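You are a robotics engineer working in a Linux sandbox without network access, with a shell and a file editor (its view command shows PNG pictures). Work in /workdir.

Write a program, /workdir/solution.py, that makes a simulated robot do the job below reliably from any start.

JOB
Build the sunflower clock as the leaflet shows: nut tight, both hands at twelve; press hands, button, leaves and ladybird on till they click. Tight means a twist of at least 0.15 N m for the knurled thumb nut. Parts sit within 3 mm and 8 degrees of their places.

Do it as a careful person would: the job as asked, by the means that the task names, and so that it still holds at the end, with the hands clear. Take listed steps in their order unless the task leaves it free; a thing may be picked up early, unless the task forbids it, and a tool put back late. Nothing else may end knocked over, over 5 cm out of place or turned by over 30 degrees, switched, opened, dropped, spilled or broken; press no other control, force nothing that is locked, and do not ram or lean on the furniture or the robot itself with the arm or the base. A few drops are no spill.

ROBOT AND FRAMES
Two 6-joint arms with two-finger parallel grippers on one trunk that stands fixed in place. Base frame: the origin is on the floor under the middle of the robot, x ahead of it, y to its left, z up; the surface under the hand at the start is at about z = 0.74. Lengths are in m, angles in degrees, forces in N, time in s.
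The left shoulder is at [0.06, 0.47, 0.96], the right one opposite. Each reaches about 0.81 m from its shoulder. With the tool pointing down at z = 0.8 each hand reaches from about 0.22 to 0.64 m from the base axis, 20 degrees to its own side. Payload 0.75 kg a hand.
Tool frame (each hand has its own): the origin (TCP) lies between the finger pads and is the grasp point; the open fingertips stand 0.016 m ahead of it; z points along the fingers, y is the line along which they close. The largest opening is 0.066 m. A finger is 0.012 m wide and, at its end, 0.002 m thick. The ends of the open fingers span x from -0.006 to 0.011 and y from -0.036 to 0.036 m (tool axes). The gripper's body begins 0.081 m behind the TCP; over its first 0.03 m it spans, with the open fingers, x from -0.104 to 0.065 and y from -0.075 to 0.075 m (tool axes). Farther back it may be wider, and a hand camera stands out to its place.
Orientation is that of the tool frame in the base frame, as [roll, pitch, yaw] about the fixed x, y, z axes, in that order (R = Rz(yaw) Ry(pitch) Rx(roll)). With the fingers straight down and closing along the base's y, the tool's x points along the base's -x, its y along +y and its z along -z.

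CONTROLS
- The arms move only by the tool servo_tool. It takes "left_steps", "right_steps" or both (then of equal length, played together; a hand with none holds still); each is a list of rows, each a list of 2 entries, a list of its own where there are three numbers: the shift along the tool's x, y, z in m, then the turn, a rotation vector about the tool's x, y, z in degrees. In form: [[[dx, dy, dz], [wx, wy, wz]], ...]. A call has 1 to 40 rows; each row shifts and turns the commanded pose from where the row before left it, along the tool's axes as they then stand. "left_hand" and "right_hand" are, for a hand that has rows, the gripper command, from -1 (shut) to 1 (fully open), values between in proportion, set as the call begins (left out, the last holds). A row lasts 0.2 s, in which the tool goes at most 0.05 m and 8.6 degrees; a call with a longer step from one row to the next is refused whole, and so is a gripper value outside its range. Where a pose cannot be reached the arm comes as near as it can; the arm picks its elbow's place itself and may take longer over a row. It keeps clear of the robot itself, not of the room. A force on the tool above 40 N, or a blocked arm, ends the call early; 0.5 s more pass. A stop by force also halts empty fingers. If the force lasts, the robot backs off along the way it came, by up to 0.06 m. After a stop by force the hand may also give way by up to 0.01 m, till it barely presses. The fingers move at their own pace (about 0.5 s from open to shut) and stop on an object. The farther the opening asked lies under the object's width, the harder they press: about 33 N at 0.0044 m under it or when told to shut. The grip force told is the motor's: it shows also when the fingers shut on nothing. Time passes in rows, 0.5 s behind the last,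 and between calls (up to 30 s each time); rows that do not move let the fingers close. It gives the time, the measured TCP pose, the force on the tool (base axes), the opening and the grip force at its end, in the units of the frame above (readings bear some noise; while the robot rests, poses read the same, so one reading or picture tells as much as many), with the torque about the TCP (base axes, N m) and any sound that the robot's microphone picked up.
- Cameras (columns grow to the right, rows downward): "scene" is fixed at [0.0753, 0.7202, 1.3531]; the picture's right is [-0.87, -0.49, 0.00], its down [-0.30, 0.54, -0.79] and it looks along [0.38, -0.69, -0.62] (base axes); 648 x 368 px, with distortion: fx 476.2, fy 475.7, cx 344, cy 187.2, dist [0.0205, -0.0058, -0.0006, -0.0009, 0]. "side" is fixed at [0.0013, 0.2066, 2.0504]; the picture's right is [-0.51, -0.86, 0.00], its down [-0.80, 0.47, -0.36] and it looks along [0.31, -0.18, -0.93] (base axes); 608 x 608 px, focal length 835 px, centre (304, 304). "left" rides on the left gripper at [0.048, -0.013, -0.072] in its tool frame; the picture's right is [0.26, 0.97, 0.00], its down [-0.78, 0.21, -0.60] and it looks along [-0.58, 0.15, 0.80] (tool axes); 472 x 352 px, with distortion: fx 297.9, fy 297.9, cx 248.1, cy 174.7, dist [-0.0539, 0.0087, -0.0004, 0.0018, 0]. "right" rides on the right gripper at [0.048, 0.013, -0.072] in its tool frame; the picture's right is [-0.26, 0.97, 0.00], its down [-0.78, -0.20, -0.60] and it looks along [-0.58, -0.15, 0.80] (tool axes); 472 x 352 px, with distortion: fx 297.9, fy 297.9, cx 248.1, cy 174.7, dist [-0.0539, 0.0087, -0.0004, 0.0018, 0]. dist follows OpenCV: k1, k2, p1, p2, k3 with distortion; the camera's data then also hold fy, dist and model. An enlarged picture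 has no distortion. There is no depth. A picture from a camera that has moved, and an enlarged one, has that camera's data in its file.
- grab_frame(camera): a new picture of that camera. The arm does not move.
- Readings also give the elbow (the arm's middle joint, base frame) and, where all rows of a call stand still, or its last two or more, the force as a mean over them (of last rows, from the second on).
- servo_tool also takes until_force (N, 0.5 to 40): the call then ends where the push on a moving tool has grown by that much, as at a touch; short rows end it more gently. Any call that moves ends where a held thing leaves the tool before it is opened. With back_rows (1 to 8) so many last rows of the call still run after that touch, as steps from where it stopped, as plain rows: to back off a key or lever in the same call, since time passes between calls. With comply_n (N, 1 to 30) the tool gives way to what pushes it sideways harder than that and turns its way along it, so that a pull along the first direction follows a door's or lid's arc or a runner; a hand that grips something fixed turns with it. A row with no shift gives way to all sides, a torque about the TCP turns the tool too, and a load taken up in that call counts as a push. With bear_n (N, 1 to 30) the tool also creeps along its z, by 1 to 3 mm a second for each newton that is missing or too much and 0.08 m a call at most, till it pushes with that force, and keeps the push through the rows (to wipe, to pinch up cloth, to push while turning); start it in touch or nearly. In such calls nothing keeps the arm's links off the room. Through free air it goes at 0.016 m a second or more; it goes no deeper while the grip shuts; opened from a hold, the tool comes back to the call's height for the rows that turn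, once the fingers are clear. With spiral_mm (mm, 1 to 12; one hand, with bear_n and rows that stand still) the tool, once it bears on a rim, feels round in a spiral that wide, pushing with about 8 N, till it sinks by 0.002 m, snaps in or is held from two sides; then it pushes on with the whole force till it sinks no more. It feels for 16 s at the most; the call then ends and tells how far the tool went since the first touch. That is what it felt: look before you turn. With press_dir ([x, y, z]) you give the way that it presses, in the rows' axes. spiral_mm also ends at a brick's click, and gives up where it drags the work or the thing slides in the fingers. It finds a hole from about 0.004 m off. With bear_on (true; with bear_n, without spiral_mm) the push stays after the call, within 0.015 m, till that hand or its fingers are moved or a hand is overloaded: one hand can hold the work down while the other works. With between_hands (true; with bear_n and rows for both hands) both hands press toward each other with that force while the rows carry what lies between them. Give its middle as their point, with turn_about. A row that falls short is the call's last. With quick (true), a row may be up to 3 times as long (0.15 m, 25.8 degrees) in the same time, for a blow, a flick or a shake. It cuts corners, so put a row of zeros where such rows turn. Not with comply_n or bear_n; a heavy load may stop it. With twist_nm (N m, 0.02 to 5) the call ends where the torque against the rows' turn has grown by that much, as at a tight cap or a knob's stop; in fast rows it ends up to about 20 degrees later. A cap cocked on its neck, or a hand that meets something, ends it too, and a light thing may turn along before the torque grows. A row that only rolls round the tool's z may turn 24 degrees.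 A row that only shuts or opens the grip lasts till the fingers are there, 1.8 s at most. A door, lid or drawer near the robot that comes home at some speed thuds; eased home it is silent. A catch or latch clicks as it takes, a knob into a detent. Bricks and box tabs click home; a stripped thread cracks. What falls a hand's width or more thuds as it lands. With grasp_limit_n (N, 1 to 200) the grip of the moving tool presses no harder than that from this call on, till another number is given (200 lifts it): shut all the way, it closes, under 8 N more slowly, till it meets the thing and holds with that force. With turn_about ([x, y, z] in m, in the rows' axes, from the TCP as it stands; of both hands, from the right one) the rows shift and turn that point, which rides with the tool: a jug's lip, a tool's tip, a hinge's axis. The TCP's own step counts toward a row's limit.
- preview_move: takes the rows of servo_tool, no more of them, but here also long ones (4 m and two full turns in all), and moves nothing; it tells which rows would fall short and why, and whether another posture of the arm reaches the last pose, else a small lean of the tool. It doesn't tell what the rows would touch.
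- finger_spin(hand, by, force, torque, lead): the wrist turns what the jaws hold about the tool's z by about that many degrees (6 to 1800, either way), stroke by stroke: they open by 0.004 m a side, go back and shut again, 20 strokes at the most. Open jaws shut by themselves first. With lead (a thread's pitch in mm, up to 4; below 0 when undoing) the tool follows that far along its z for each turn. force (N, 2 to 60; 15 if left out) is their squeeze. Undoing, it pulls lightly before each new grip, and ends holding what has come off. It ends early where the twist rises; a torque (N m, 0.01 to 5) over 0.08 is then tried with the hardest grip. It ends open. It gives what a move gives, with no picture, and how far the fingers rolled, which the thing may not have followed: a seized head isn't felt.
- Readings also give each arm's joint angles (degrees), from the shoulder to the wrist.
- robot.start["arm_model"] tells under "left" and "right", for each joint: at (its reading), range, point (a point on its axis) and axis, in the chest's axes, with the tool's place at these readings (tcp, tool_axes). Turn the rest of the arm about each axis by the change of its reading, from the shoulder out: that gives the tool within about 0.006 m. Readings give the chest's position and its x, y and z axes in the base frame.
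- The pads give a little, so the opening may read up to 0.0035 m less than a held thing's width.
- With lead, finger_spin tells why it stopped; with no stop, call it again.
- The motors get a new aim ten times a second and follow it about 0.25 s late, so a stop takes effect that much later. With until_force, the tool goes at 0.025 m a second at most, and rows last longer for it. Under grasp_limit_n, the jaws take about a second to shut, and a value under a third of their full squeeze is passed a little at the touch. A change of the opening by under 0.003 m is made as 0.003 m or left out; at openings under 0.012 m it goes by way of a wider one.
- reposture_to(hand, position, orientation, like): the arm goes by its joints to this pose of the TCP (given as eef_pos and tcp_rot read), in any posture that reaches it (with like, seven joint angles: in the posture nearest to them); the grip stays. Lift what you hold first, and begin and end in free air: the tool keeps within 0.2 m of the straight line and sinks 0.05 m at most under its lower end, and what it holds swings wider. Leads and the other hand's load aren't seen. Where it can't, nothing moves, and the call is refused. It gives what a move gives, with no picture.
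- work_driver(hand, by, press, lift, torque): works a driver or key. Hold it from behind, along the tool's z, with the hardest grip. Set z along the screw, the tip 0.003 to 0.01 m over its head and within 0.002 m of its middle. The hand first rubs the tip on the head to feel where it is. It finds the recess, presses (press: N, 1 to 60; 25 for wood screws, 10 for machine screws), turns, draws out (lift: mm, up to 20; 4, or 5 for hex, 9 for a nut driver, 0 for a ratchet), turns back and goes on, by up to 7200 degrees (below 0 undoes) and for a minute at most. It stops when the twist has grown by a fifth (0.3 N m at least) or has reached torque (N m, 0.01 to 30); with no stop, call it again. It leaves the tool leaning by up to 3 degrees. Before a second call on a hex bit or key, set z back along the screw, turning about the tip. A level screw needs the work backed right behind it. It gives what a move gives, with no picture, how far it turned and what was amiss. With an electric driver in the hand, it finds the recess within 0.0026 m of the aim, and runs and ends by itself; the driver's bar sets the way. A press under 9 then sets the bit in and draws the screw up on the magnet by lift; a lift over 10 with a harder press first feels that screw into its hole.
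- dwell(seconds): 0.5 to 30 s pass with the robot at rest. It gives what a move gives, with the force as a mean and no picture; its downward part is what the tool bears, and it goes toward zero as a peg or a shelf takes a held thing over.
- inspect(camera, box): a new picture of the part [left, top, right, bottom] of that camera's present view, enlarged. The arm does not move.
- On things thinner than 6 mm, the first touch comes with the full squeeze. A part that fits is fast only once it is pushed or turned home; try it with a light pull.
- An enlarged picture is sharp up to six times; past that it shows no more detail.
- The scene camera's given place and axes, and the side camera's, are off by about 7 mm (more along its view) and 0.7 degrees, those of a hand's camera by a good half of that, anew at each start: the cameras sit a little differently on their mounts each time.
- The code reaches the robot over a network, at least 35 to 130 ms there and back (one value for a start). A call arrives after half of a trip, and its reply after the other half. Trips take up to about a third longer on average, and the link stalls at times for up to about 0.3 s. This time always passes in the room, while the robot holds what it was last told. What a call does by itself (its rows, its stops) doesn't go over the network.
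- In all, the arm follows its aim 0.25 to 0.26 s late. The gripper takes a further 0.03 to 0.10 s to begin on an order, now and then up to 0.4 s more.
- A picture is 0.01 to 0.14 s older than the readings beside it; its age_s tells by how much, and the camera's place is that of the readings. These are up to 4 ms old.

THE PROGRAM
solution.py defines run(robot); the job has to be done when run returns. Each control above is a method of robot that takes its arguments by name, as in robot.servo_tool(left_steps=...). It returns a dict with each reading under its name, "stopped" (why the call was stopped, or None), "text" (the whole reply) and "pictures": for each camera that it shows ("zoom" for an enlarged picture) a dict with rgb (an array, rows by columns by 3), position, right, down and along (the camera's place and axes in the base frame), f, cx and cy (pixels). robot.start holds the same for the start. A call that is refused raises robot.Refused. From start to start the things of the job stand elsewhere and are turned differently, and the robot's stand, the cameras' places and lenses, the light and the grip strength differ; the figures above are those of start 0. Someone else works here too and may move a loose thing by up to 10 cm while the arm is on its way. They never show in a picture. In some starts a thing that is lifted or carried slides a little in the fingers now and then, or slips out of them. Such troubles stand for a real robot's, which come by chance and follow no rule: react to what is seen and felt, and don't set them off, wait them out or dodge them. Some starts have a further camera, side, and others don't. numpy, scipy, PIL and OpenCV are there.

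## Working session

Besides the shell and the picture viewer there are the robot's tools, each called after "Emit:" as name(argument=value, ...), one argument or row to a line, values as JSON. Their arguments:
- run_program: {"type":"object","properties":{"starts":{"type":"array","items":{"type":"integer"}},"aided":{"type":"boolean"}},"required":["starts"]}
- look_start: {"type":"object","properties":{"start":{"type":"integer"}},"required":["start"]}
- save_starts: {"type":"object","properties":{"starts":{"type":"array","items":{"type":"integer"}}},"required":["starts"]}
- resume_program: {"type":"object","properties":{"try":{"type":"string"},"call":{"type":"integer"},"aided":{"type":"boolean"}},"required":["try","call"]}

Start 0 reads:
clock: 0.0
left_eef_pos: [0.3273, 0.1327, 1.0135]
left_tcp_rot: [179.3, -0.6, 179.8]
left_contact_force: [0.4, 0.2, 0.5]
left_moment: [-0.01, 0.02, -0.03]
left_finger_gap: 0.066
left_gripper_force: 0.1
left_joint angles: [51.6, 14.9, 0.0, 79.3, 0.1, 86.8, 51.3]
left_elbow: [0.1438, 0.3649, 1.2349]
right_eef_pos: [0.332, -0.117, 1.0022]
right_tcp_rot: [-179.4, -0.7, -179.8]
right_contact_force: [1.1, 0.0, 0.0]
right_moment: [0.02, 0.0, 0.04]
right_finger_gap: 0.066
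right_gripper_force: 0.0
right_joint angles: [52.3, 18.1, 0.0, 76.6, 0.2, 86.2, 52.0]
right_elbow: [0.1519, -0.3511, 1.2272]
chest position: [-0.0001, -0.0, 0.9599]
chest axes: [[1.0, 0.0, 0.0], [0.0, 1.0, 0.0], [0.0, 0.0, 1.0]]
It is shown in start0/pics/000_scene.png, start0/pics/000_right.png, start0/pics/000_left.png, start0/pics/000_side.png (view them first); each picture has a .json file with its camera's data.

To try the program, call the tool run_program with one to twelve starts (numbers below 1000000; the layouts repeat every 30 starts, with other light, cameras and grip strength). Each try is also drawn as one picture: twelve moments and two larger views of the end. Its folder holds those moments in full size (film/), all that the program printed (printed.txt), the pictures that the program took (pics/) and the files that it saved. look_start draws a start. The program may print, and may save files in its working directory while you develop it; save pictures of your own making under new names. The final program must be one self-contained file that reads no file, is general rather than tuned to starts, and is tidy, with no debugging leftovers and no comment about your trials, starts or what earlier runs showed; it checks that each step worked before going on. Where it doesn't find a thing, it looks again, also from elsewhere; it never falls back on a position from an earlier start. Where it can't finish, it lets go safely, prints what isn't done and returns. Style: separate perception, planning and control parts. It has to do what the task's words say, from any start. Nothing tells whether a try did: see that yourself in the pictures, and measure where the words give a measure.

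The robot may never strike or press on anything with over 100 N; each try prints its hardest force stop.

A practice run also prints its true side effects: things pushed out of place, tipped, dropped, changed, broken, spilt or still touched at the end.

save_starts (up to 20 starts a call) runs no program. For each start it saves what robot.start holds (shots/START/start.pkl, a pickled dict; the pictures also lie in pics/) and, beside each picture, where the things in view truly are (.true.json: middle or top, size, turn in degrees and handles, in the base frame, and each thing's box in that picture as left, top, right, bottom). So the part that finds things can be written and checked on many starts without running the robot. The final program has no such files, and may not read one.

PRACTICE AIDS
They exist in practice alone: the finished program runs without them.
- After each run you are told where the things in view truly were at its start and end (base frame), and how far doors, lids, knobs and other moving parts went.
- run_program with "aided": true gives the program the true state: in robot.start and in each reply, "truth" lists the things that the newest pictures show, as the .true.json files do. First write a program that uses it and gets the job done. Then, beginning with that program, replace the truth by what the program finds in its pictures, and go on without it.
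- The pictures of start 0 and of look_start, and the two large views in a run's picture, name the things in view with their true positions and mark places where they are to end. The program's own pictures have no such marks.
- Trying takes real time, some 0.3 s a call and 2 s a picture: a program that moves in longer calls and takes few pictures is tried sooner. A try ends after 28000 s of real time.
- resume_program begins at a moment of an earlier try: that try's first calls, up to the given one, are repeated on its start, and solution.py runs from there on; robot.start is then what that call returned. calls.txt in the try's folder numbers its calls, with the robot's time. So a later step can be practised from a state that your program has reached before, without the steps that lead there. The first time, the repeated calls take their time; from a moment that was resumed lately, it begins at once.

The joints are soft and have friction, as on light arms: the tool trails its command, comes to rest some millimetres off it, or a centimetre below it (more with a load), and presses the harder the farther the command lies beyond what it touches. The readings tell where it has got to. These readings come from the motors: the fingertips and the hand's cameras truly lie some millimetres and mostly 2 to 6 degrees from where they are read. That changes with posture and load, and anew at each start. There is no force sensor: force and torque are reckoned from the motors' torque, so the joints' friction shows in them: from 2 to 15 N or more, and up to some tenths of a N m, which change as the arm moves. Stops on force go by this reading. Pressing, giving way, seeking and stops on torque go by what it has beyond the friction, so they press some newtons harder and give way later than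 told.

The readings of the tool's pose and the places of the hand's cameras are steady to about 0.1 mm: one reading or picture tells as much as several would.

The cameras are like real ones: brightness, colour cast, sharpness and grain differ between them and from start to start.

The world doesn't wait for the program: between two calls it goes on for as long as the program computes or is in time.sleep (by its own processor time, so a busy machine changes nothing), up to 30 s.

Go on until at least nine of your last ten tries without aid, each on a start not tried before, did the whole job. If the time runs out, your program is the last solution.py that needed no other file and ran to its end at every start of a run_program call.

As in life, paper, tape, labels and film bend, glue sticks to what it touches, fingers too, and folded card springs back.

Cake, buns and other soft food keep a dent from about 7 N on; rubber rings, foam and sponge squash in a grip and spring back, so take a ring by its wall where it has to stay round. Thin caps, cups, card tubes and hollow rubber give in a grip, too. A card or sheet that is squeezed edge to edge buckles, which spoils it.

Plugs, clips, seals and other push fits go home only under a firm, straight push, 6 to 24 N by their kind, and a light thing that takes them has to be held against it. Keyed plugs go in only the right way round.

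```bash
cd /workdir; ls -laR . | head -60; cat start0/pics/*.json; nproc; free -g; python3 -c "import cv2, numpy, scipy; print(cv2.__version__, numpy.__version__, scipy.__version__)"
```

```text
.:
total 16
drwxr-xr-x  4 agent agent 4096 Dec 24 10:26 .
drwxr-xr-x 22 root  root  4096 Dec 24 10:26 ..
drwxr-xr-x  2 agent agent 4096 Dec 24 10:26 pics
drwxr-xr-x  3 agent agent 4096 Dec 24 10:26 start0

./pics:
total 8
drwxr-xr-x 2 agent agent 4096 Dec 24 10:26 .
drwxr-xr-x 4 agent agent 4096 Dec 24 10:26 ..

./start0:
total 12
drwxr-xr-x 3 agent agent 4096 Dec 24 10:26 .
drwxr-xr-x 4 agent agent 4096 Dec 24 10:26 ..
drwxr-xr-x 2 agent agent 4096 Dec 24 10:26 pics

./start0/pics:
total 1308
drwxr-xr-x 2 agent agent   4096 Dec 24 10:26 .
drwxr-xr-x 3 agent agent   4096 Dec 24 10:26 ..
-rw-r--r-- 1 agent agent    277 Jan  1  1970 000_left.json
-rw-r--r-- 1 agent agent 254409 Jan  1  1970 000_left.png
-rw-r--r-- 1 agent agent    280 Jan  1  1970 000_right.json
-rw-r--r-- 1 agent agent 198886 Jan  1  1970 000_right.png
-rw-r--r-- 1 agent agent    279 Jan  1  1970 000_scene.json
-rw-r--r-- 1 agent agent 370430 Jan  1  1970 000_scene.png
-rw-r--r-- 1 agent agent    199 Jan  1  1970 000_side.json
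-rw-r--r-- 1 agent agent 480995 Jan  1  1970 000_side.png
{"position": [0.2792, 0.1189, 1.0867], "right": [-0.2533, 0.9673, 0.0166], "down": [0.7829, 0.1949, 0.5908], "along": [0.5682, 0.1626, -0.8066], "f": 297.9, "cx": 248.1, "cy": 174.7, "fy": 297.9, "dist": [-0.0539, 0.0087, -0.0004, 0.0018, 0], "model": "radial", "age_s": 0.023}{"position": [0.2839, -0.1028, 1.0751], "right": [0.2517, 0.9677, -0.0125], "down": [0.7838, -0.1962, 0.5891], "along": [0.5677, -0.1581, -0.8079], "f": 297.9, "cx": 248.1, "cy": 174.7, "fy": 297.9, "dist": [-0.0539, 0.0087, -0.0004, 0.0018, 0], "model": "radial", "age_s": 0.037}{"position": [0.0753, 0.7202, 1.3531], "right": [-0.8733, -0.4873, 0.0], "down": [-0.3004, 0.5383, -0.7874], "along": [0.3837, -0.6876, -0.6164], "f": 476.2, "cx": 344.0, "cy": 187.2, "fy": 475.7, "dist": [0.0205, -0.0058, -0.0006, -0.0009, 0], "model": "radial", "age_s": 0.114}{"position": [0.0013, 0.2066, 2.0504], "right": [-0.5063, -0.8623, 0.0], "down": [-0.8038, 0.4719, -0.3622], "along": [0.3123, -0.1834, -0.9321], "f": 835.2, "cx": 304.0, "cy": 304.0, "age_s": 0.122}2
               total        used        free      shared  buff/cache   available
Mem:               3           0           3           0           0           3
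Swap:              0           0           0
4.12.0 2.3.5 1.16.1
```

View /workdir/start0/pics/000_scene.png

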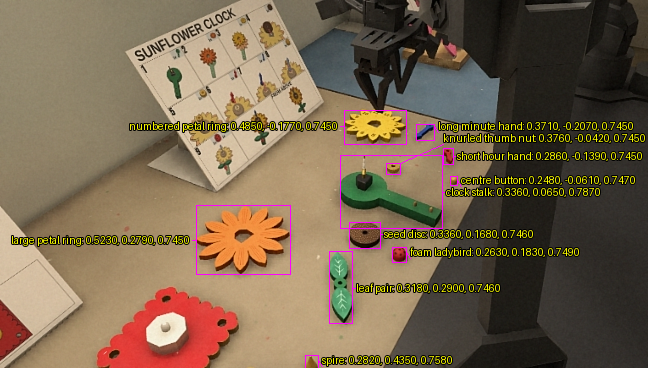

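View /workdir/start0/pics/000_side.png

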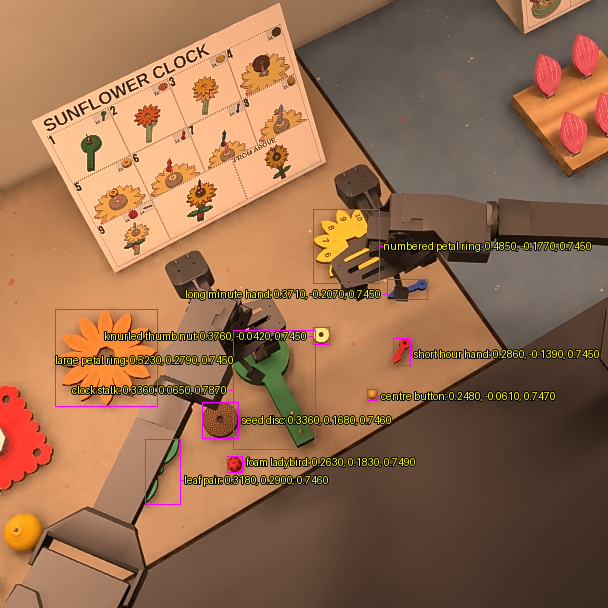

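View /workdir/start0/pics/000_left.png

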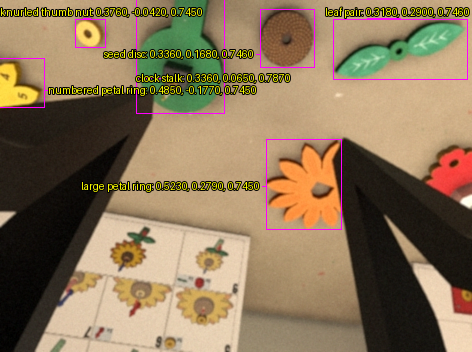

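View /workdir/start0/pics/000_right.png

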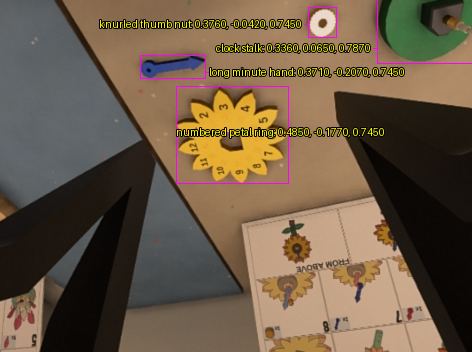

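Emit:
save_starts(
  starts=[0,1,2,3,4,5,6,7,8,9,10,11,12,13,14,15,16,17,18,19],
)

```text
shots/0: start.pkl, pics/000_scene.true.json, pics/000_right.true.json, pics/000_left.true.json, pics/000_side.true.json
shots/1: start.pkl, pics/000_scene.true.json, pics/000_right.true.json, pics/000_left.true.json, pics/000_side.true.json
shots/2: start.pkl, pics/000_scene.true.json, pics/000_right.true.json, pics/000_left.true.json, pics/000_side.true.json
shots/3: start.pkl, pics/000_scene.true.json, pics/000_right.true.json, pics/000_left.true.json, pics/000_side.true.json
shots/4: start.pkl, pics/000_scene.true.json, pics/000_right.true.json, pics/000_left.true.json, pics/000_side.true.json
shots/5: start.pkl, pics/000_scene.true.json, pics/000_right.true.json, pics/000_left.true.json, pics/000_side.true.json
shots/6: start.pkl, pics/000_scene.true.json, pics/000_right.true.json, pics/000_left.true.json, pics/000_side.true.json
shots/7: start.pkl, pics/000_scene.true.json, pics/000_right.true.json, pics/000_left.true.json, pics/000_side.true.json
shots/8: start.pkl, pics/000_scene.true.json, pics/000_right.true.json, pics/000_left.true.json, pics/000_side.true.json
shots/9: start.pkl, pics/000_scene.true.json, pics/000_right.true.json, pics/000_left.true.json, pics/000_side.true.json
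shots/10: start.pkl, pics/000_scene.true.json, pics/000_right.true.json, pics/000_left.true.json, pics/000_side.true.json
shots/11: start.pkl, pics/000_scene.true.json, pics/000_right.true.json, pics/000_left.true.json, pics/000_side.true.json
shots/12: start.pkl, pics/000_scene.true.json, pics/000_right.true.json, pics/000_left.true.json, pics/000_side.true.json
shots/13: start.pkl, pics/000_scene.true.json, pics/000_right.true.json, pics/000_left.true.json, pics/000_side.true.json
shots/14: start.pkl, pics/000_scene.true.json, pics/000_right.true.json, pics/000_left.true.json, pics/000_side.true.json
shots/15: start.pkl, pics/000_scene.true.json, pics/000_right.true.json, pics/000_left.true.json, pics/000_side.true.json
shots/16: start.pkl, pics/000_scene.true.json, pics/000_right.true.json, pics/000_left.true.json, pics/000_side.true.json
shots/17: start.pkl, pics/000_scene.true.json, pics/000_right.true.json, pics/000_left.true.json, pics/000_side.true.json
shots/18: start.pkl, pics/000_scene.true.json, pics/000_right.true.json, pics/000_left.true.json, pics/000_side.true.json
shots/19: start.pkl, pics/000_scene.true.json, pics/000_right.true.json, pics/000_left.true.json, pics/000_side.true.json
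```

Emit:
look_start(
  start=1,
)

```text
clock: 0.0
left_eef_pos: [0.3327, 0.1184, 1.0325]
left_tcp_rot: [179.3, -0.5, 179.8]
left_contact_force: [0.2, -0.4, 0.4]
left_moment: [-0.01, 0.0, 0.03]
left_finger_gap: 0.066
left_gripper_force: 0.1
left_joint angles: [52.2, 17.8, 0.0, 71.4, 0.0, 91.8, 51.9]
left_elbow: [0.151, 0.3529, 1.2278]
right_eef_pos: [0.3266, -0.1328, 1.0353]
right_tcp_rot: [-179.4, -0.6, -179.8]
right_contact_force: [0.3, -0.9, -0.4]
right_moment: [0.04, -0.01, 0.0]
right_finger_gap: 0.066
right_gripper_force: 0.0
right_joint angles: [51.6, 14.5, 0.0, 75.6, 0.1, 90.8, 51.4]
right_elbow: [0.1419, -0.366, 1.2349]
chest position: [0.0, 0.0, 0.9599]
chest axes: [[1.0, 0.0, 0.0], [0.0, 1.0, 0.0], [0.0, 0.0, 1.0]]
pictures: runs/002_start1/pics/000_scene.png, runs/002_start1/pics/000_right.png, runs/002_start1/pics/000_left.png, runs/002_start1/pics/000_side.png
```

```bash
cd /workdir; ls shots/0 shots/0/pics; cat shots/0/pics/000_scene.true.json | python3 -m json.tool | head -300; python3 -c "
import pickle
s=pickle.load(open('shots/0/start.pkl','rb'))
for k,v in s.items():
    if k!='pictures': print(k, v)
for k,v in s['pictures'].items(): print(k, {a:(b if a!='rgb' else b.shape) for a,b in v.items()})
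"
```

```text
shots/0:
pics
start.pkl

shots/0/pics:
000_left.json
000_left.png
000_left.true.json
000_right.json
000_right.png
000_right.true.json
000_scene.json
000_scene.png
000_scene.true.json
000_side.json
000_side.png
000_side.true.json
{
    "time_s": 0.0,
    "things": [
        {
            "name": "clock stalk",
            "centre": [
                0.336,
                0.065,
                0.787
            ],
            "size": [
                0.091,
                0.205,
                0.095
            ],
            "yaw": -93.0,
            "tilt": 0,
            "foot_top_z": [
                0.74,
                0.835
            ],
            "box": [
                340,
                155,
                442,
                228
            ]
        },
        {
            "name": "large petal ring",
            "centre": [
                0.523,
                0.279,
                0.745
            ],
            "size": [
                0.158,
                0.158,
                0.011
            ],
            "yaw": -100.0,
            "tilt": 0,
            "foot_top_z": [
                0.74,
                0.751
            ],
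            "box": [
                196,
                205,
                290,
                274
            ]
        },
        {
            "name": "numbered petal ring",
            "centre": [
                0.485,
                -0.177,
                0.745
            ],
            "size": [
                0.148,
                0.148,
                0.011
            ],
            "yaw": 172.0,
            "tilt": 0,
            "foot_top_z": [
                0.74,
                0.751
            ],
            "box": [
                344,
                110,
                406,
                144
            ]
        },
        {
            "name": "seed disc",
            "centre": [
                0.336,
                0.168,
                0.746
            ],
            "size": [
                0.056,
                0.056,
                0.012
            ],
            "yaw": -102.0,
            "tilt": 0,
            "foot_top_z": [
                0.74,
                0.752
            ],
            "box": [
                349,
                222,
                380,
                248
            ]
        },
        {
            "name": "knurled thumb nut",
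            "centre": [
                0.376,
                -0.042,
                0.745
            ],
            "size": [
                0.027,
                0.027,
                0.01
            ],
            "yaw": 170.0,
            "tilt": 0,
            "foot_top_z": [
                0.74,
                0.75
            ],
            "box": [
                386,
                163,
                400,
                174
            ]
        },
        {
            "name": "short hour hand",
            "centre": [
                0.286,
                -0.139,
                0.745
            ],
            "size": [
                0.018,
                0.05,
                0.01
            ],
            "yaw": 30.0,
            "tilt": 0,
            "foot_top_z": [
                0.74,
                0.749
            ],
            "box": [
                443,
                148,
                453,
                164
            ]
        },
        {
            "name": "long minute hand",
            "centre": [
                0.371,
                -0.207,
                0.745
            ],
            "size": [
                0.018,
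                0.073,
                0.01
            ],
            "yaw": -9.0,
            "tilt": 0,
            "foot_top_z": [
                0.74,
                0.749
            ],
            "box": [
                416,
                124,
                434,
                140
            ]
        },
        {
            "name": "centre button",
            "centre": [
                0.248,
                -0.061,
                0.747
            ],
            "size": [
                0.015,
                0.015,
                0.014
            ],
            "yaw": 34.0,
            "tilt": 0,
            "foot_top_z": [
                0.74,
                0.753
            ],
            "box": [
                450,
                176,
                457,
                185
            ]
        },
        {
            "name": "leaf pair",
            "centre": [
                0.318,
                0.29,
                0.746
            ],
            "size": [
                0.136,
                0.043,
                0.012
            ],
            "yaw": -66.0,
            "tilt": 0,
            "foot_top_z": [
                0.74,
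                0.752
            ],
            "box": [
                329,
                251,
                352,
                323
            ]
        },
        {
            "name": "foam ladybird",
            "centre": [
                0.263,
                0.183,
                0.749
            ],
            "size": [
                0.023,
                0.023,
                0.018
            ],
            "yaw": -142.0,
            "tilt": 0,
            "foot_top_z": [
                0.74,
                0.758
            ],
            "box": [
                392,
                247,
                406,
                262
            ]
        },
        {
            "name": "spire",
            "centre": [
                0.282,
                0.435,
                0.758
            ],
            "size": [
                0.017,
                0.017,
                0.036
            ],
            "yaw": -90.0,
            "tilt": 0,
            "foot_top_z": [
                0.74,
                0.776
            ],
            "box": [
                305,
                355,
                318,
                377
            ]
        }
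    ]
}
stopped None
text clock: 0.0
left_eef_pos: [0.3273, 0.1327, 1.0135]
left_tcp_rot: [179.3, -0.6, 179.8]
left_contact_force: [0.4, 0.2, 0.5]
left_moment: [-0.01, 0.02, -0.03]
left_finger_gap: 0.066
left_gripper_force: 0.1
left_joint angles: [51.6, 14.9, 0.0, 79.3, 0.1, 86.8, 51.3]
left_elbow: [0.1438, 0.3649, 1.2349]
right_eef_pos: [0.332, -0.117, 1.0022]
right_tcp_rot: [-179.4, -0.7, -179.8]
right_contact_force: [1.1, 0.0, 0.0]
right_moment: [0.02, 0.0, 0.04]
right_finger_gap: 0.066
right_gripper_force: 0.0
right_joint angles: [52.3, 18.1, 0.0, 76.6, 0.2, 86.2, 52.0]
right_elbow: [0.1519, -0.3511, 1.2272]
chest position: [-0.0001, -0.0, 0.9599]
chest axes: [[1.0, 0.0, 0.0], [0.0, 1.0, 0.0], [0.0, 0.0, 1.0]]
clock 0.0
left_eef_pos [0.3273, 0.1327, 1.0135]
left_tcp_rot [179.3, -0.6, 179.8]
left_contact_force [0.4, 0.2, 0.5]
left_moment [-0.01, 0.02, -0.03]
left_finger_gap 0.066
left_gripper_force 0.1
left_joint angles [51.6, 14.9, 0.0, 79.3, 0.1, 86.8, 51.3]
left_elbow [0.1438, 0.3649, 1.2349]
right_eef_pos [0.332, -0.117, 1.0022]
right_tcp_rot [-179.4, -0.7, -179.8]
right_contact_force [1.1, 0.0, 0.0]
right_moment [0.02, 0.0, 0.04]
right_finger_gap 0.066
right_gripper_force 0.0
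right_joint angles [52.3, 18.1, 0.0, 76.6, 0.2, 86.2, 52.0]
right_elbow [0.1519, -0.3511, 1.2272]
chest position [-0.0001, -0.0, 0.9599]
chest axes [[1.0, 0.0, 0.0], [0.0, 1.0, 0.0], [0.0, 0.0, 1.0]]
arm_model {'left': {'at': [51.6, 14.86, 0.0, 79.26, 0.09, 86.85, 51.35], 'range': [[-175.0, 175.0], [-104.0, 70.0], [0.0, 0.0], [2.0, 178.0], [-175.0, 175.0], [-105.0, 126.0], [-175.0, 175.0]], 'point': [[0.06, 0.47, -0.048], [0.06, 0.47, 0.0], [0.06, 0.47, 0.0], [0.1436, 0.3646, 0.2747], [0.2675, 0.2083, 0.2603], [0.3294, 0.1301, 0.2531], [0.3282, 0.1314, 0.1484]], 'axis': [[0.0, 0.0, -1.0], [0.7836, 0.6212, 0.0], [0.0, 0.0, 0.0], [0.7836, 0.6212, 0.0], [-0.6196, 0.7816, 0.072], [0.7836, 0.6213, -0.0016], [0.0118, -0.0124, 0.9999]], 'slides': [False, False, False, False, False, False, False], 'tcp': [0.3272, 0.1326, 0.0534], 'tool_axes': [[-0.9999, 0.0034, 0.011], [0.0035, 0.9999, 0.0123], [-0.011, 0.0123, -0.9999]]}, 'right': {'at': [52.29, 18.11, 0.0, 76.62, 0.2, 86.24, 51.99], 'range': [[-175.0, 175.0], [-104.0, 70.0], [0.0, 0.0], [2.0, 178.0], [-175.0, 175.0], [-105.0, 126.0], [-175.0, 175.0]], 'point': [[0.06, -0.47, -0.0481], [0.06, -0.47, 0.0], [0.06, -0.47, 0.0], [0.1517, -0.3514, 0.2666], [0.2736, -0.1938, 0.2501], [0.3346, -0.1149, 0.2419], [0.3332, -0.1161, 0.1371]], 'axis': [[0.0, 0.0, 1.0], [-0.7911, 0.6117, 0.0], [0.0, 0.0, 0.0], [-0.7911, 0.6117, 0.0], [0.6096, 0.7884, -0.0825], [-0.7909, 0.6119, 0.0034], [-0.013, -0.0113, -0.9999]], 'slides': [False, False, False, False, False, False, False], 'tcp': [0.332, -0.1172, 0.0422], 'tool_axes': [[-0.9999, -0.004, 0.0123], [-0.0041, 0.9999, -0.0112], [-0.0122, -0.0113, -0.9999]]}}
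scene {'position': array([0.0753, 0.7202, 1.3531]), 'right': array([-0.8733, -0.4873,  0.    ]), 'down': array([-0.3004,  0.5383, -0.7874]), 'along': array([ 0.3837, -0.6876, -0.6164]), 'f': 476.2, 'cx': 344.0, 'cy': 187.2, 'fy': 475.7, 'dist': array([ 0.0205, -0.0058, -0.0006, -0.0009,  0.    ]), 'model': 'radial', 'age_s': 0.114, 'rgb': (368, 648, 3)}
right {'position': array([ 0.2839, -0.1028,  1.0751]), 'right': array([ 0.2517,  0.9677, -0.0125]), 'down': array([ 0.7838, -0.1962,  0.5891]), 'along': array([ 0.5677, -0.1581, -0.8079]), 'f': 297.9, 'cx': 248.1, 'cy': 174.7, 'fy': 297.9, 'dist': array([-0.0539,  0.0087, -0.0004,  0.0018,  0.    ]), 'model': 'radial', 'age_s': 0.037, 'rgb': (352, 472, 3)}
left {'position': array([0.2792, 0.1189, 1.0867]), 'right': array([-0.2533,  0.9673,  0.0166]), 'down': array([0.7829, 0.1949, 0.5908]), 'along': array([ 0.5682,  0.1626, -0.8066]), 'f': 297.9, 'cx': 248.1, 'cy': 174.7, 'fy': 297.9, 'dist': array([-0.0539,  0.0087, -0.0004,  0.0018,  0.    ]), 'model': 'radial', 'age_s': 0.023, 'rgb': (352, 472, 3)}
side {'position': array([1.3000e-03, 2.0660e-01, 2.0504e+00]), 'right': array([-0.5063, -0.8623,  0.    ]), 'down': array([-0.8038,  0.4719, -0.3622]), 'along': array([ 0.3123, -0.1834, -0.9321]), 'f': 835.2, 'cx': 304.0, 'cy': 304.0, 'age_s': 0.122, 'rgb': (608, 608, 3)}
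```

Emit:
save_starts(
  starts=[20,21,22,23,24,25,26,27,28,29,30,31,32,33,34,35,36,37,38,39],
)

```text
shots/20: start.pkl, pics/000_scene.true.json, pics/000_right.true.json, pics/000_left.true.json, pics/000_side.true.json
shots/21: start.pkl, pics/000_scene.true.json, pics/000_right.true.json, pics/000_left.true.json, pics/000_side.true.json
shots/22: start.pkl, pics/000_scene.true.json, pics/000_right.true.json, pics/000_left.true.json, pics/000_side.true.json
shots/23: start.pkl, pics/000_scene.true.json, pics/000_right.true.json, pics/000_left.true.json, pics/000_side.true.json
shots/24: start.pkl, pics/000_scene.true.json, pics/000_right.true.json, pics/000_left.true.json, pics/000_side.true.json
shots/25: start.pkl, pics/000_scene.true.json, pics/000_right.true.json, pics/000_left.true.json, pics/000_side.true.json
shots/26: start.pkl, pics/000_scene.true.json, pics/000_right.true.json, pics/000_left.true.json, pics/000_side.true.json
shots/27: start.pkl, pics/000_scene.true.json, pics/000_right.true.json, pics/000_left.true.json, pics/000_side.true.json
shots/28: start.pkl, pics/000_scene.true.json, pics/000_right.true.json, pics/000_left.true.json, pics/000_side.true.json
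shots/29: start.pkl, pics/000_scene.true.json, pics/000_right.true.json, pics/000_left.true.json, pics/000_side.true.json
shots/30: start.pkl, pics/000_scene.true.json, pics/000_right.true.json, pics/000_left.true.json, pics/000_side.true.json
shots/31: start.pkl, pics/000_scene.true.json, pics/000_right.true.json, pics/000_left.true.json, pics/000_side.true.json
shots/32: start.pkl, pics/000_scene.true.json, pics/000_right.true.json, pics/000_left.true.json, pics/000_side.true.json
shots/33: start.pkl, pics/000_scene.true.json, pics/000_right.true.json, pics/000_left.true.json, pics/000_side.true.json
shots/34: start.pkl, pics/000_scene.true.json, pics/000_right.true.json, pics/000_left.true.json, pics/000_side.true.json
shots/35: start.pkl, pics/000_scene.true.json, pics/000_right.true.json, pics/000_left.true.json, pics/000_side.true.json
shots/36: start.pkl, pics/000_scene.true.json, pics/000_right.true.json, pics/000_left.true.json, pics/000_side.true.json
shots/37: start.pkl, pics/000_scene.true.json, pics/000_right.true.json, pics/000_left.true.json, pics/000_side.true.json
shots/38: start.pkl, pics/000_scene.true.json, pics/000_right.true.json, pics/000_left.true.json, pics/000_side.true.json
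shots/39: start.pkl, pics/000_scene.true.json, pics/000_right.true.json, pics/000_left.true.json, pics/000_side.true.json
```

```bash
cd /workdir; mkdir -p dev tmp; cat > dev/mont.py <<'E'
import sys, cv2, numpy as np
def montage(ims, cols, out, w=None):
    ims=[cv2.imread(i) if isinstance(i,str) else i for i in ims]
    if w: ims=[cv2.resize(i,(w,int(i.shape[0]*w/i.shape[1])),interpolation=cv2.INTER_AREA if w<i.shape[1] else cv2.INTER_CUBIC) for i in ims]
    H=max(i.shape[0] for i in ims); W=max(i.shape[1] for i in ims)
    rows=(len(ims)+cols-1)//cols
    M=np.zeros((rows*H,cols*W,3),np.uint8)
    for k,i in enumerate(ims):
        M[k//cols*H:k//cols*H+i.shape[0],k%cols*W:k%cols*W+i.shape[1]]=i
    cv2.imwrite(out,M)
if __name__=='__main__':
    montage(sys.argv[4:],int(sys.argv[2]),sys.argv[1],int(sys.argv[3]) or None)
E
python3 dev/mont.py tmp/m1.png 3 0 $(for i in 1 2 3 4 5 6 7 8 9 10 11 12; do echo shots/$i/pics/000_scene.png; done)
python3 dev/mont.py tmp/m2.png 4 480 $(for i in 1 2 3 4 5 6 7 8 9 10 11 12; do echo shots/$i/pics/000_side.png; done)
python3 - <<'E'
import json,glob,collections
for s in range(40):
    T={}
    for f in glob.glob(f'shots/{s}/pics/*.true.json'):
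        for t in json.load(open(f))['things']: T[t['name']]=t
    print(s, ' | '.join(f"{n.split()[-1][:5] if 'ring' not in n and 'hand' not in n else n[:5]} {t['centre'][0]:.2f},{t['centre'][1]:.2f},{t['yaw']:.0f}" for n,t in T.items()), T['clock stalk']['foot_top_z'])
E
```

```text
0 stalk 0.34,0.07,-93 | large 0.52,0.28,-100 | numbe 0.48,-0.18,172 | disc 0.34,0.17,-102 | nut 0.38,-0.04,170 | short 0.29,-0.14,30 | long  0.37,-0.21,-9 | butto 0.25,-0.06,34 | pair 0.32,0.29,-66 | ladyb 0.26,0.18,-142 | spire 0.28,0.43,-90 [0.74, 0.835]
1 stalk 0.36,0.04,-89 | large 0.53,0.19,11 | numbe 0.52,-0.14,-86 | disc 0.32,0.28,89 | nut 0.30,-0.04,-68 | short 0.41,-0.21,-12 | long  0.26,-0.14,138 | butto 0.25,0.17,95 | pair 0.34,0.17,-87 | ladyb 0.47,0.32,-104 | spire 0.28,0.43,-90 [0.74, 0.835]
2 stalk 0.46,0.10,-90 | large 0.59,0.32,87 | numbe 0.61,-0.14,91 | disc 0.49,-0.01,44 | nut 0.61,0.04,-169 | short 0.48,-0.11,25 | long  0.35,-0.14,99 | butto 0.38,0.21,-25 | pair 0.41,0.32,-94 | ladyb 0.33,0.23,-158 | spire 0.38,0.48,-90 | dome 0.43,0.56,-90 [0.74, 0.835]
3 stalk 0.37,0.06,-95 | large 0.41,0.26,81 | numbe 0.49,-0.12,167 | disc 0.55,0.09,77 | nut 0.35,-0.05,-138 | short 0.30,-0.13,-10 | long  0.29,-0.21,133 | butto 0.28,-0.03,41 | pair 0.24,0.23,-108 | ladyb 0.30,0.39,83 | spire 0.28,0.43,-90 [0.74, 0.835]
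4 stalk 0.48,-0.09,-115 | large 0.52,0.11,83 | numbe 0.52,-0.32,-108 | disc 0.29,-0.01,-40 | nut 0.27,-0.19,-170 | short 0.34,-0.23,46 | long  0.34,-0.33,-93 | butto 0.26,0.09,25 | pair 0.26,0.24,-81 | ladyb 0.39,0.19,-133 | spire 0.28,0.34,-90 | leafl 0.74,-0.08,-91 | dome 0.33,0.41,-90 | petal 0.46,-0.70,-90 | roof 0.48,0.40,-86 [0.74, 0.835]
5 stalk 0.35,0.01,-89 | large 0.48,0.23,-103 | numbe 0.51,-0.22,65 | disc 0.52,-0.04,-109 | nut 0.25,-0.08,17 | short 0.27,-0.15,-28 | long  0.33,-0.25,-166 | butto 0.34,-0.11,56 | pair 0.28,0.27,56 | ladyb 0.33,0.13,11 | spire 0.28,0.39,-90 [0.74, 0.835]
6 stalk 0.45,-0.00,-92 | large 0.57,0.19,-105 | numbe 0.60,-0.23,-21 | disc 0.36,0.13,-91 | nut 0.52,-0.09,20 | short 0.33,-0.13,-151 | long  0.34,-0.29,-66 | butto 0.60,-0.10,-120 | pair 0.37,0.28,-138 | ladyb 0.29,0.02,53 | spire 0.33,0.39,-90 [0.74, 0.835]
7 stalk 0.35,0.11,-170 | large 0.56,0.27,-20 | numbe 0.60,-0.11,-90 | disc 0.62,0.09,-34 | nut 0.48,-0.05,-68 | short 0.34,-0.04,-55 | long  0.46,-0.20,39 | butto 0.41,-0.11,-128 | pair 0.35,0.34,-4 | ladyb 0.46,0.06,-110 | spire 0.33,0.43,-90 | dome 0.38,0.51,-90 | roof 0.53,0.49,-86 [0.74, 0.835]
8 stalk 0.33,0.07,96 | large 0.53,0.24,-72 | numbe 0.53,-0.15,-174 | disc 0.52,0.09,32 | nut 0.30,-0.04,1 | short 0.35,-0.06,-163 | long  0.37,-0.17,132 | butto 0.61,0.01,47 | pair 0.30,0.29,-29 | ladyb 0.51,-0.03,-62 | spire 0.28,0.43,-90 | dome 0.33,0.51,-90 [0.74, 0.835]
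9 stalk 0.36,0.07,-101 | large 0.46,0.27,57 | numbe 0.41,-0.28,-165 | disc 0.44,-0.12,-81 | nut 0.43,-0.06,-77 | short 0.26,-0.04,167 | long  0.25,-0.15,-171 | butto 0.31,-0.04,-95 | pair 0.26,0.27,88 | ladyb 0.53,0.02,-23 | spire 0.28,0.43,-90 | petal 0.46,-0.60,-90 | leafl 0.75,0.09,-84 [0.74, 0.835]
10 stalk 0.44,0.06,-88 | large 0.47,0.26,-175 | numbe 0.53,-0.22,172 | disc 0.26,0.07,39 | nut 0.45,-0.06,-90 | short 0.24,-0.11,114 | long  0.39,-0.12,6 | butto 0.34,-0.07,38 | pair 0.31,0.24,112 | ladyb 0.58,0.12,144 | spire 0.28,0.43,-90 | leafl 0.74,-0.04,-89 [0.74, 0.835]
11 stalk 0.35,0.05,-90 | large 0.53,0.28,-53 | numbe 0.54,-0.10,74 | disc 0.27,0.33,-100 | nut 0.41,-0.06,-111 | short 0.39,-0.18,170 | long  0.27,-0.18,47 | butto 0.32,-0.07,-176 | pair 0.32,0.20,13 | ladyb 0.26,0.12,-85 | spire 0.28,0.43,-90 | dome 0.33,0.51,-90 [0.74, 0.835]
12 stalk 0.38,0.22,-72 | large 0.54,0.41,80 | numbe 0.53,0.03,-149 | disc 0.55,0.22,180 | nut 0.30,0.04,-46 | short 0.31,-0.10,-61 | long  0.25,-0.10,179 | butto 0.23,0.18,-16 | pair 0.27,0.39,-112 | ladyb 0.36,0.40,53 | spire 0.28,0.54,-90 | dome 0.33,0.60,-90 | roof 0.48,0.59,-86 | urn 0.29,0.69,-90 [0.74, 0.835]
13 stalk 0.41,0.17,-92 | large 0.55,0.33,157 | numbe 0.58,-0.10,6 | disc 0.60,0.09,34 | nut 0.34,0.07,7 | short 0.37,-0.02,98 | long  0.40,-0.11,103 | butto 0.39,-0.06,-13 | pair 0.40,0.34,-100 | ladyb 0.38,0.47,-176 | spire 0.33,0.54,-90 [0.74, 0.835]
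14 stalk 0.37,0.10,86 | large 0.53,0.34,-96 | numbe 0.51,-0.18,5 | disc 0.37,0.21,-155 | nut 0.47,-0.05,-74 | short 0.33,-0.04,104 | long  0.31,-0.15,18 | butto 0.23,-0.01,159 | pair 0.26,0.25,-112 | ladyb 0.49,0.01,157 [0.74, 0.835]
15 stalk 0.42,0.06,-88 | large 0.50,0.30,85 | numbe 0.53,-0.12,42 | disc 0.35,0.16,-82 | nut 0.30,-0.04,-74 | short 0.38,-0.13,-81 | long  0.35,-0.19,76 | butto 0.29,-0.12,-148 | pair 0.25,0.29,89 | ladyb 0.34,0.34,-138 | petal 0.46,-0.55,-90 | spire 0.28,0.48,-90 [0.74, 0.835]
16 stalk 0.40,0.11,-83 | large 0.53,0.36,63 | numbe 0.51,-0.07,74 | disc 0.37,0.29,-91 | nut 0.32,0.00,36 | short 0.25,-0.01,100 | long  0.27,-0.10,-42 | butto 0.37,-0.06,163 | pair 0.26,0.32,-97 | ladyb 0.36,0.23,120 | spire 0.28,0.54,-90 | dome 0.33,0.60,-90 | roof 0.48,0.59,-86 | leafl 0.77,0.10,-94 [0.74, 0.835]
17 stalk 0.35,0.14,-81 | large 0.52,0.38,-91 | numbe 0.49,-0.04,22 | disc 0.39,0.30,-53 | nut 0.32,0.04,-66 | short 0.29,-0.03,60 | long  0.30,-0.14,119 | butto 0.44,0.23,-84 | pair 0.35,0.45,-165 | ladyb 0.28,0.28,-70 | spire 0.28,0.54,-90 | leafl 0.74,0.11,-97 | dome 0.33,0.60,-90 [0.74, 0.835]
18 stalk 0.34,0.06,107 | large 0.53,0.24,-105 | numbe 0.49,-0.14,-10 | disc 0.50,0.04,-89 | nut 0.37,-0.07,105 | short 0.25,-0.12,-62 | long  0.46,-0.29,120 | butto 0.62,0.06,-133 | pair 0.28,0.30,-117 | ladyb 0.38,0.26,-158 | spire 0.28,0.43,-90 [0.74, 0.835]
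19 stalk 0.44,0.01,-90 | large 0.57,0.18,28 | numbe 0.55,-0.21,84 | disc 0.32,0.17,63 | nut 0.39,-0.12,-30 | short 0.40,-0.21,-142 | long  0.30,-0.14,-18 | butto 0.29,-0.07,61 | pair 0.33,0.31,27 | ladyb 0.43,0.23,-84 | spire 0.33,0.39,-90 [0.74, 0.835]
20 stalk 0.41,0.01,-94 | large 0.56,0.22,176 | numbe 0.58,-0.14,174 | disc 0.33,0.12,-3 | nut 0.44,-0.08,-140 | short 0.29,-0.14,-28 | long  0.39,-0.12,-175 | butto 0.56,0.03,70 | pair 0.32,0.31,78 | ladyb 0.59,0.10,-18 | spire 0.33,0.43,-90 [0.74, 0.835]
21 stalk 0.33,-0.01,100 | large 0.49,0.20,-93 | numbe 0.49,-0.20,-20 | disc 0.33,0.33,172 | nut 0.57,0.00,36 | short 0.27,-0.16,7 | long  0.29,-0.26,-54 | butto 0.36,0.20,129 | pair 0.29,0.18,-91 | ladyb 0.41,0.09,-46 | spire 0.28,0.39,-90 | leafl 0.72,-0.06,-87 | roof 0.48,0.45,-86 [0.74, 0.835]
22 stalk 0.42,0.08,-15 | large 0.38,0.31,-169 | numbe 0.42,-0.16,-178 | disc 0.57,0.32,120 | nut 0.28,-0.06,174 | short 0.20,-0.16,7 | long  0.30,-0.22,-169 | butto 0.52,0.08,-73 | pair 0.23,0.25,-80 | ladyb 0.30,0.14,-146 | leafl 0.67,0.01,-91 [0.74, 0.835]
23 stalk 0.42,0.15,113 | large 0.50,0.34,-11 | numbe 0.54,-0.08,7 | disc 0.24,0.05,-143 | nut 0.40,-0.11,157 | short 0.41,-0.00,162 | long  0.33,-0.03,158 | butto 0.29,-0.14,60 | pair 0.27,0.34,151 | ladyb 0.38,0.36,0 | spire 0.28,0.48,-90 [0.74, 0.835]
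24 stalk 0.46,0.05,-90 | large 0.59,0.31,-173 | numbe 0.63,-0.14,34 | disc 0.42,0.16,113 | nut 0.41,-0.06,-160 | short 0.39,-0.15,-105 | long  0.38,-0.21,113 | butto 0.49,-0.04,9 | pair 0.41,0.35,35 | ladyb 0.66,0.14,146 | spire 0.38,0.43,-90 [0.74, 0.835]
25 stalk 0.41,-0.03,-92 | large 0.50,0.20,-99 | numbe 0.50,-0.24,-96 | disc 0.65,-0.05,-100 | nut 0.35,-0.12,31 | short 0.32,-0.23,-18 | long  0.36,-0.32,-26 | butto 0.56,-0.12,13 | pair 0.35,0.14,-91 | ladyb 0.51,0.07,-33 | spire 0.33,0.34,-90 | dome 0.38,0.41,-90 [0.74, 0.835]
26 stalk 0.48,-0.03,-94 | large 0.61,0.18,85 | numbe 0.61,-0.23,-9 | disc 0.46,0.12,-48 | nut 0.49,-0.14,-87 | short 0.40,-0.19,174 | long  0.45,-0.28,118 | butto 0.35,-0.09,-22 | pair 0.34,0.20,63 | ladyb 0.56,-0.12,140 | spire 0.38,0.34,-90 | dome 0.43,0.41,-90 [0.74, 0.835]
27 stalk 0.44,0.00,-4 | large 0.53,0.30,72 | numbe 0.59,-0.17,84 | disc 0.37,0.16,104 | nut 0.59,0.06,0 | short 0.34,-0.09,-171 | long  0.42,-0.22,177 | butto 0.45,0.16,-177 | pair 0.33,0.36,-171 | ladyb 0.29,0.04,42 | spire 0.33,0.43,-90 | dome 0.38,0.51,-90 | roof 0.53,0.49,-86 | urn 0.34,0.58,-90 [0.74, 0.835]
28 stalk 0.54,-0.01,84 | large 0.59,0.17,-92 | numbe 0.61,-0.17,-96 | disc 0.45,0.17,-86 | nut 0.36,-0.03,-73 | short 0.43,-0.14,-51 | long  0.48,-0.21,141 | butto 0.32,0.08,58 | pair 0.39,0.35,142 | ladyb 0.34,0.20,20 | spire 0.38,0.43,-90 [0.74, 0.835]
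29 stalk 0.50,0.13,90 | large 0.56,0.31,-24 | numbe 0.57,-0.11,44 | disc 0.33,0.02,-3 | nut 0.47,0.04,-116 | short 0.40,-0.08,13 | long  0.39,-0.16,72 | butto 0.42,0.22,63 | pair 0.38,0.37,-137 | ladyb 0.32,0.13,-63 | spire 0.33,0.48,-90 | dome 0.38,0.56,-90 [0.74, 0.835]
30 stalk 0.34,0.07,-93 | large 0.52,0.28,-100 | numbe 0.48,-0.18,172 | disc 0.34,0.17,-102 | nut 0.38,-0.04,170 | short 0.29,-0.14,30 | long  0.37,-0.21,-9 | butto 0.25,-0.06,34 | pair 0.32,0.29,-66 | ladyb 0.26,0.18,-142 | spire 0.28,0.43,-90 | dome 0.33,0.51,-90 [0.74, 0.835]
31 stalk 0.36,0.04,-89 | large 0.53,0.19,11 | numbe 0.52,-0.14,-86 | disc 0.32,0.28,89 | nut 0.30,-0.04,-68 | short 0.41,-0.21,-12 | long  0.26,-0.14,138 | butto 0.24,0.17,95 | pair 0.34,0.17,-87 | ladyb 0.47,0.32,-104 | spire 0.28,0.43,-90 | leafl 0.74,0.00,-89 | dome 0.33,0.51,-90 | roof 0.48,0.49,-86 [0.74, 0.835]
32 stalk 0.46,0.10,-90 | large 0.59,0.32,87 | numbe 0.61,-0.14,91 | disc 0.49,-0.01,44 | nut 0.61,0.04,-170 | short 0.48,-0.11,25 | long  0.35,-0.14,99 | butto 0.38,0.21,-25 | pair 0.41,0.32,-94 | ladyb 0.33,0.23,-158 | spire 0.38,0.48,-90 | dome 0.43,0.56,-90 | roof 0.58,0.55,-86 | urn 0.39,0.64,-90 [0.74, 0.835]
33 stalk 0.37,0.06,-95 | large 0.41,0.26,81 | numbe 0.49,-0.12,167 | disc 0.55,0.09,77 | nut 0.35,-0.05,-138 | short 0.30,-0.13,-10 | long  0.29,-0.21,133 | butto 0.28,-0.03,41 | pair 0.24,0.23,-108 | ladyb 0.30,0.39,83 | spire 0.28,0.43,-90 [0.74, 0.835]
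34 stalk 0.48,-0.09,-115 | large 0.52,0.11,83 | numbe 0.52,-0.32,-108 | disc 0.29,-0.01,-40 | nut 0.27,-0.19,-170 | short 0.34,-0.23,46 | long  0.34,-0.33,-93 | butto 0.26,0.09,25 | pair 0.26,0.24,-81 | ladyb 0.39,0.19,-133 | spire 0.28,0.34,-90 | dome 0.33,0.41,-90 | leafl 0.74,-0.08,-91 | roof 0.48,0.40,-86 [0.74, 0.835]
35 stalk 0.35,0.01,-89 | large 0.48,0.23,-103 | numbe 0.51,-0.22,65 | disc 0.52,-0.04,-109 | nut 0.25,-0.08,17 | short 0.27,-0.15,-28 | long  0.33,-0.25,-166 | butto 0.34,-0.11,56 | pair 0.28,0.27,56 | ladyb 0.33,0.13,11 | spire 0.28,0.39,-90 | dome 0.33,0.46,-90 | roof 0.48,0.45,-86 | leafl 0.75,0.05,-96 [0.74, 0.835]
36 stalk 0.45,-0.00,-92 | large 0.57,0.19,-105 | numbe 0.60,-0.23,-21 | disc 0.36,0.13,-91 | nut 0.52,-0.09,20 | short 0.33,-0.13,-151 | long  0.34,-0.29,-66 | butto 0.60,-0.10,-120 | pair 0.37,0.28,-138 | ladyb 0.29,0.02,53 | spire 0.33,0.39,-90 | dome 0.38,0.46,-90 [0.74, 0.835]
37 stalk 0.35,0.11,-170 | large 0.56,0.27,-20 | numbe 0.60,-0.11,-90 | disc 0.62,0.09,-34 | nut 0.48,-0.05,-68 | short 0.34,-0.04,-55 | long  0.46,-0.20,39 | butto 0.41,-0.11,-128 | pair 0.35,0.34,-4 | ladyb 0.46,0.06,-110 | spire 0.33,0.43,-90 | dome 0.38,0.51,-90 [0.74, 0.835]
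38 stalk 0.33,0.07,96 | large 0.53,0.24,-72 | numbe 0.53,-0.15,-174 | disc 0.52,0.09,32 | nut 0.30,-0.04,1 | short 0.35,-0.06,-163 | long  0.37,-0.17,132 | butto 0.61,0.01,47 | pair 0.30,0.29,-29 | ladyb 0.51,-0.03,-62 | spire 0.28,0.43,-90 | roof 0.48,0.49,-86 | dome 0.33,0.51,-90 | urn 0.29,0.58,-90 [0.74, 0.835]
39 stalk 0.36,0.07,-101 | large 0.46,0.27,57 | numbe 0.41,-0.28,-165 | disc 0.44,-0.12,-81 | nut 0.43,-0.06,-77 | short 0.26,-0.04,167 | long  0.25,-0.15,-171 | butto 0.31,-0.04,-95 | pair 0.26,0.27,88 | ladyb 0.53,0.02,-23 [0.74, 0.835]
```

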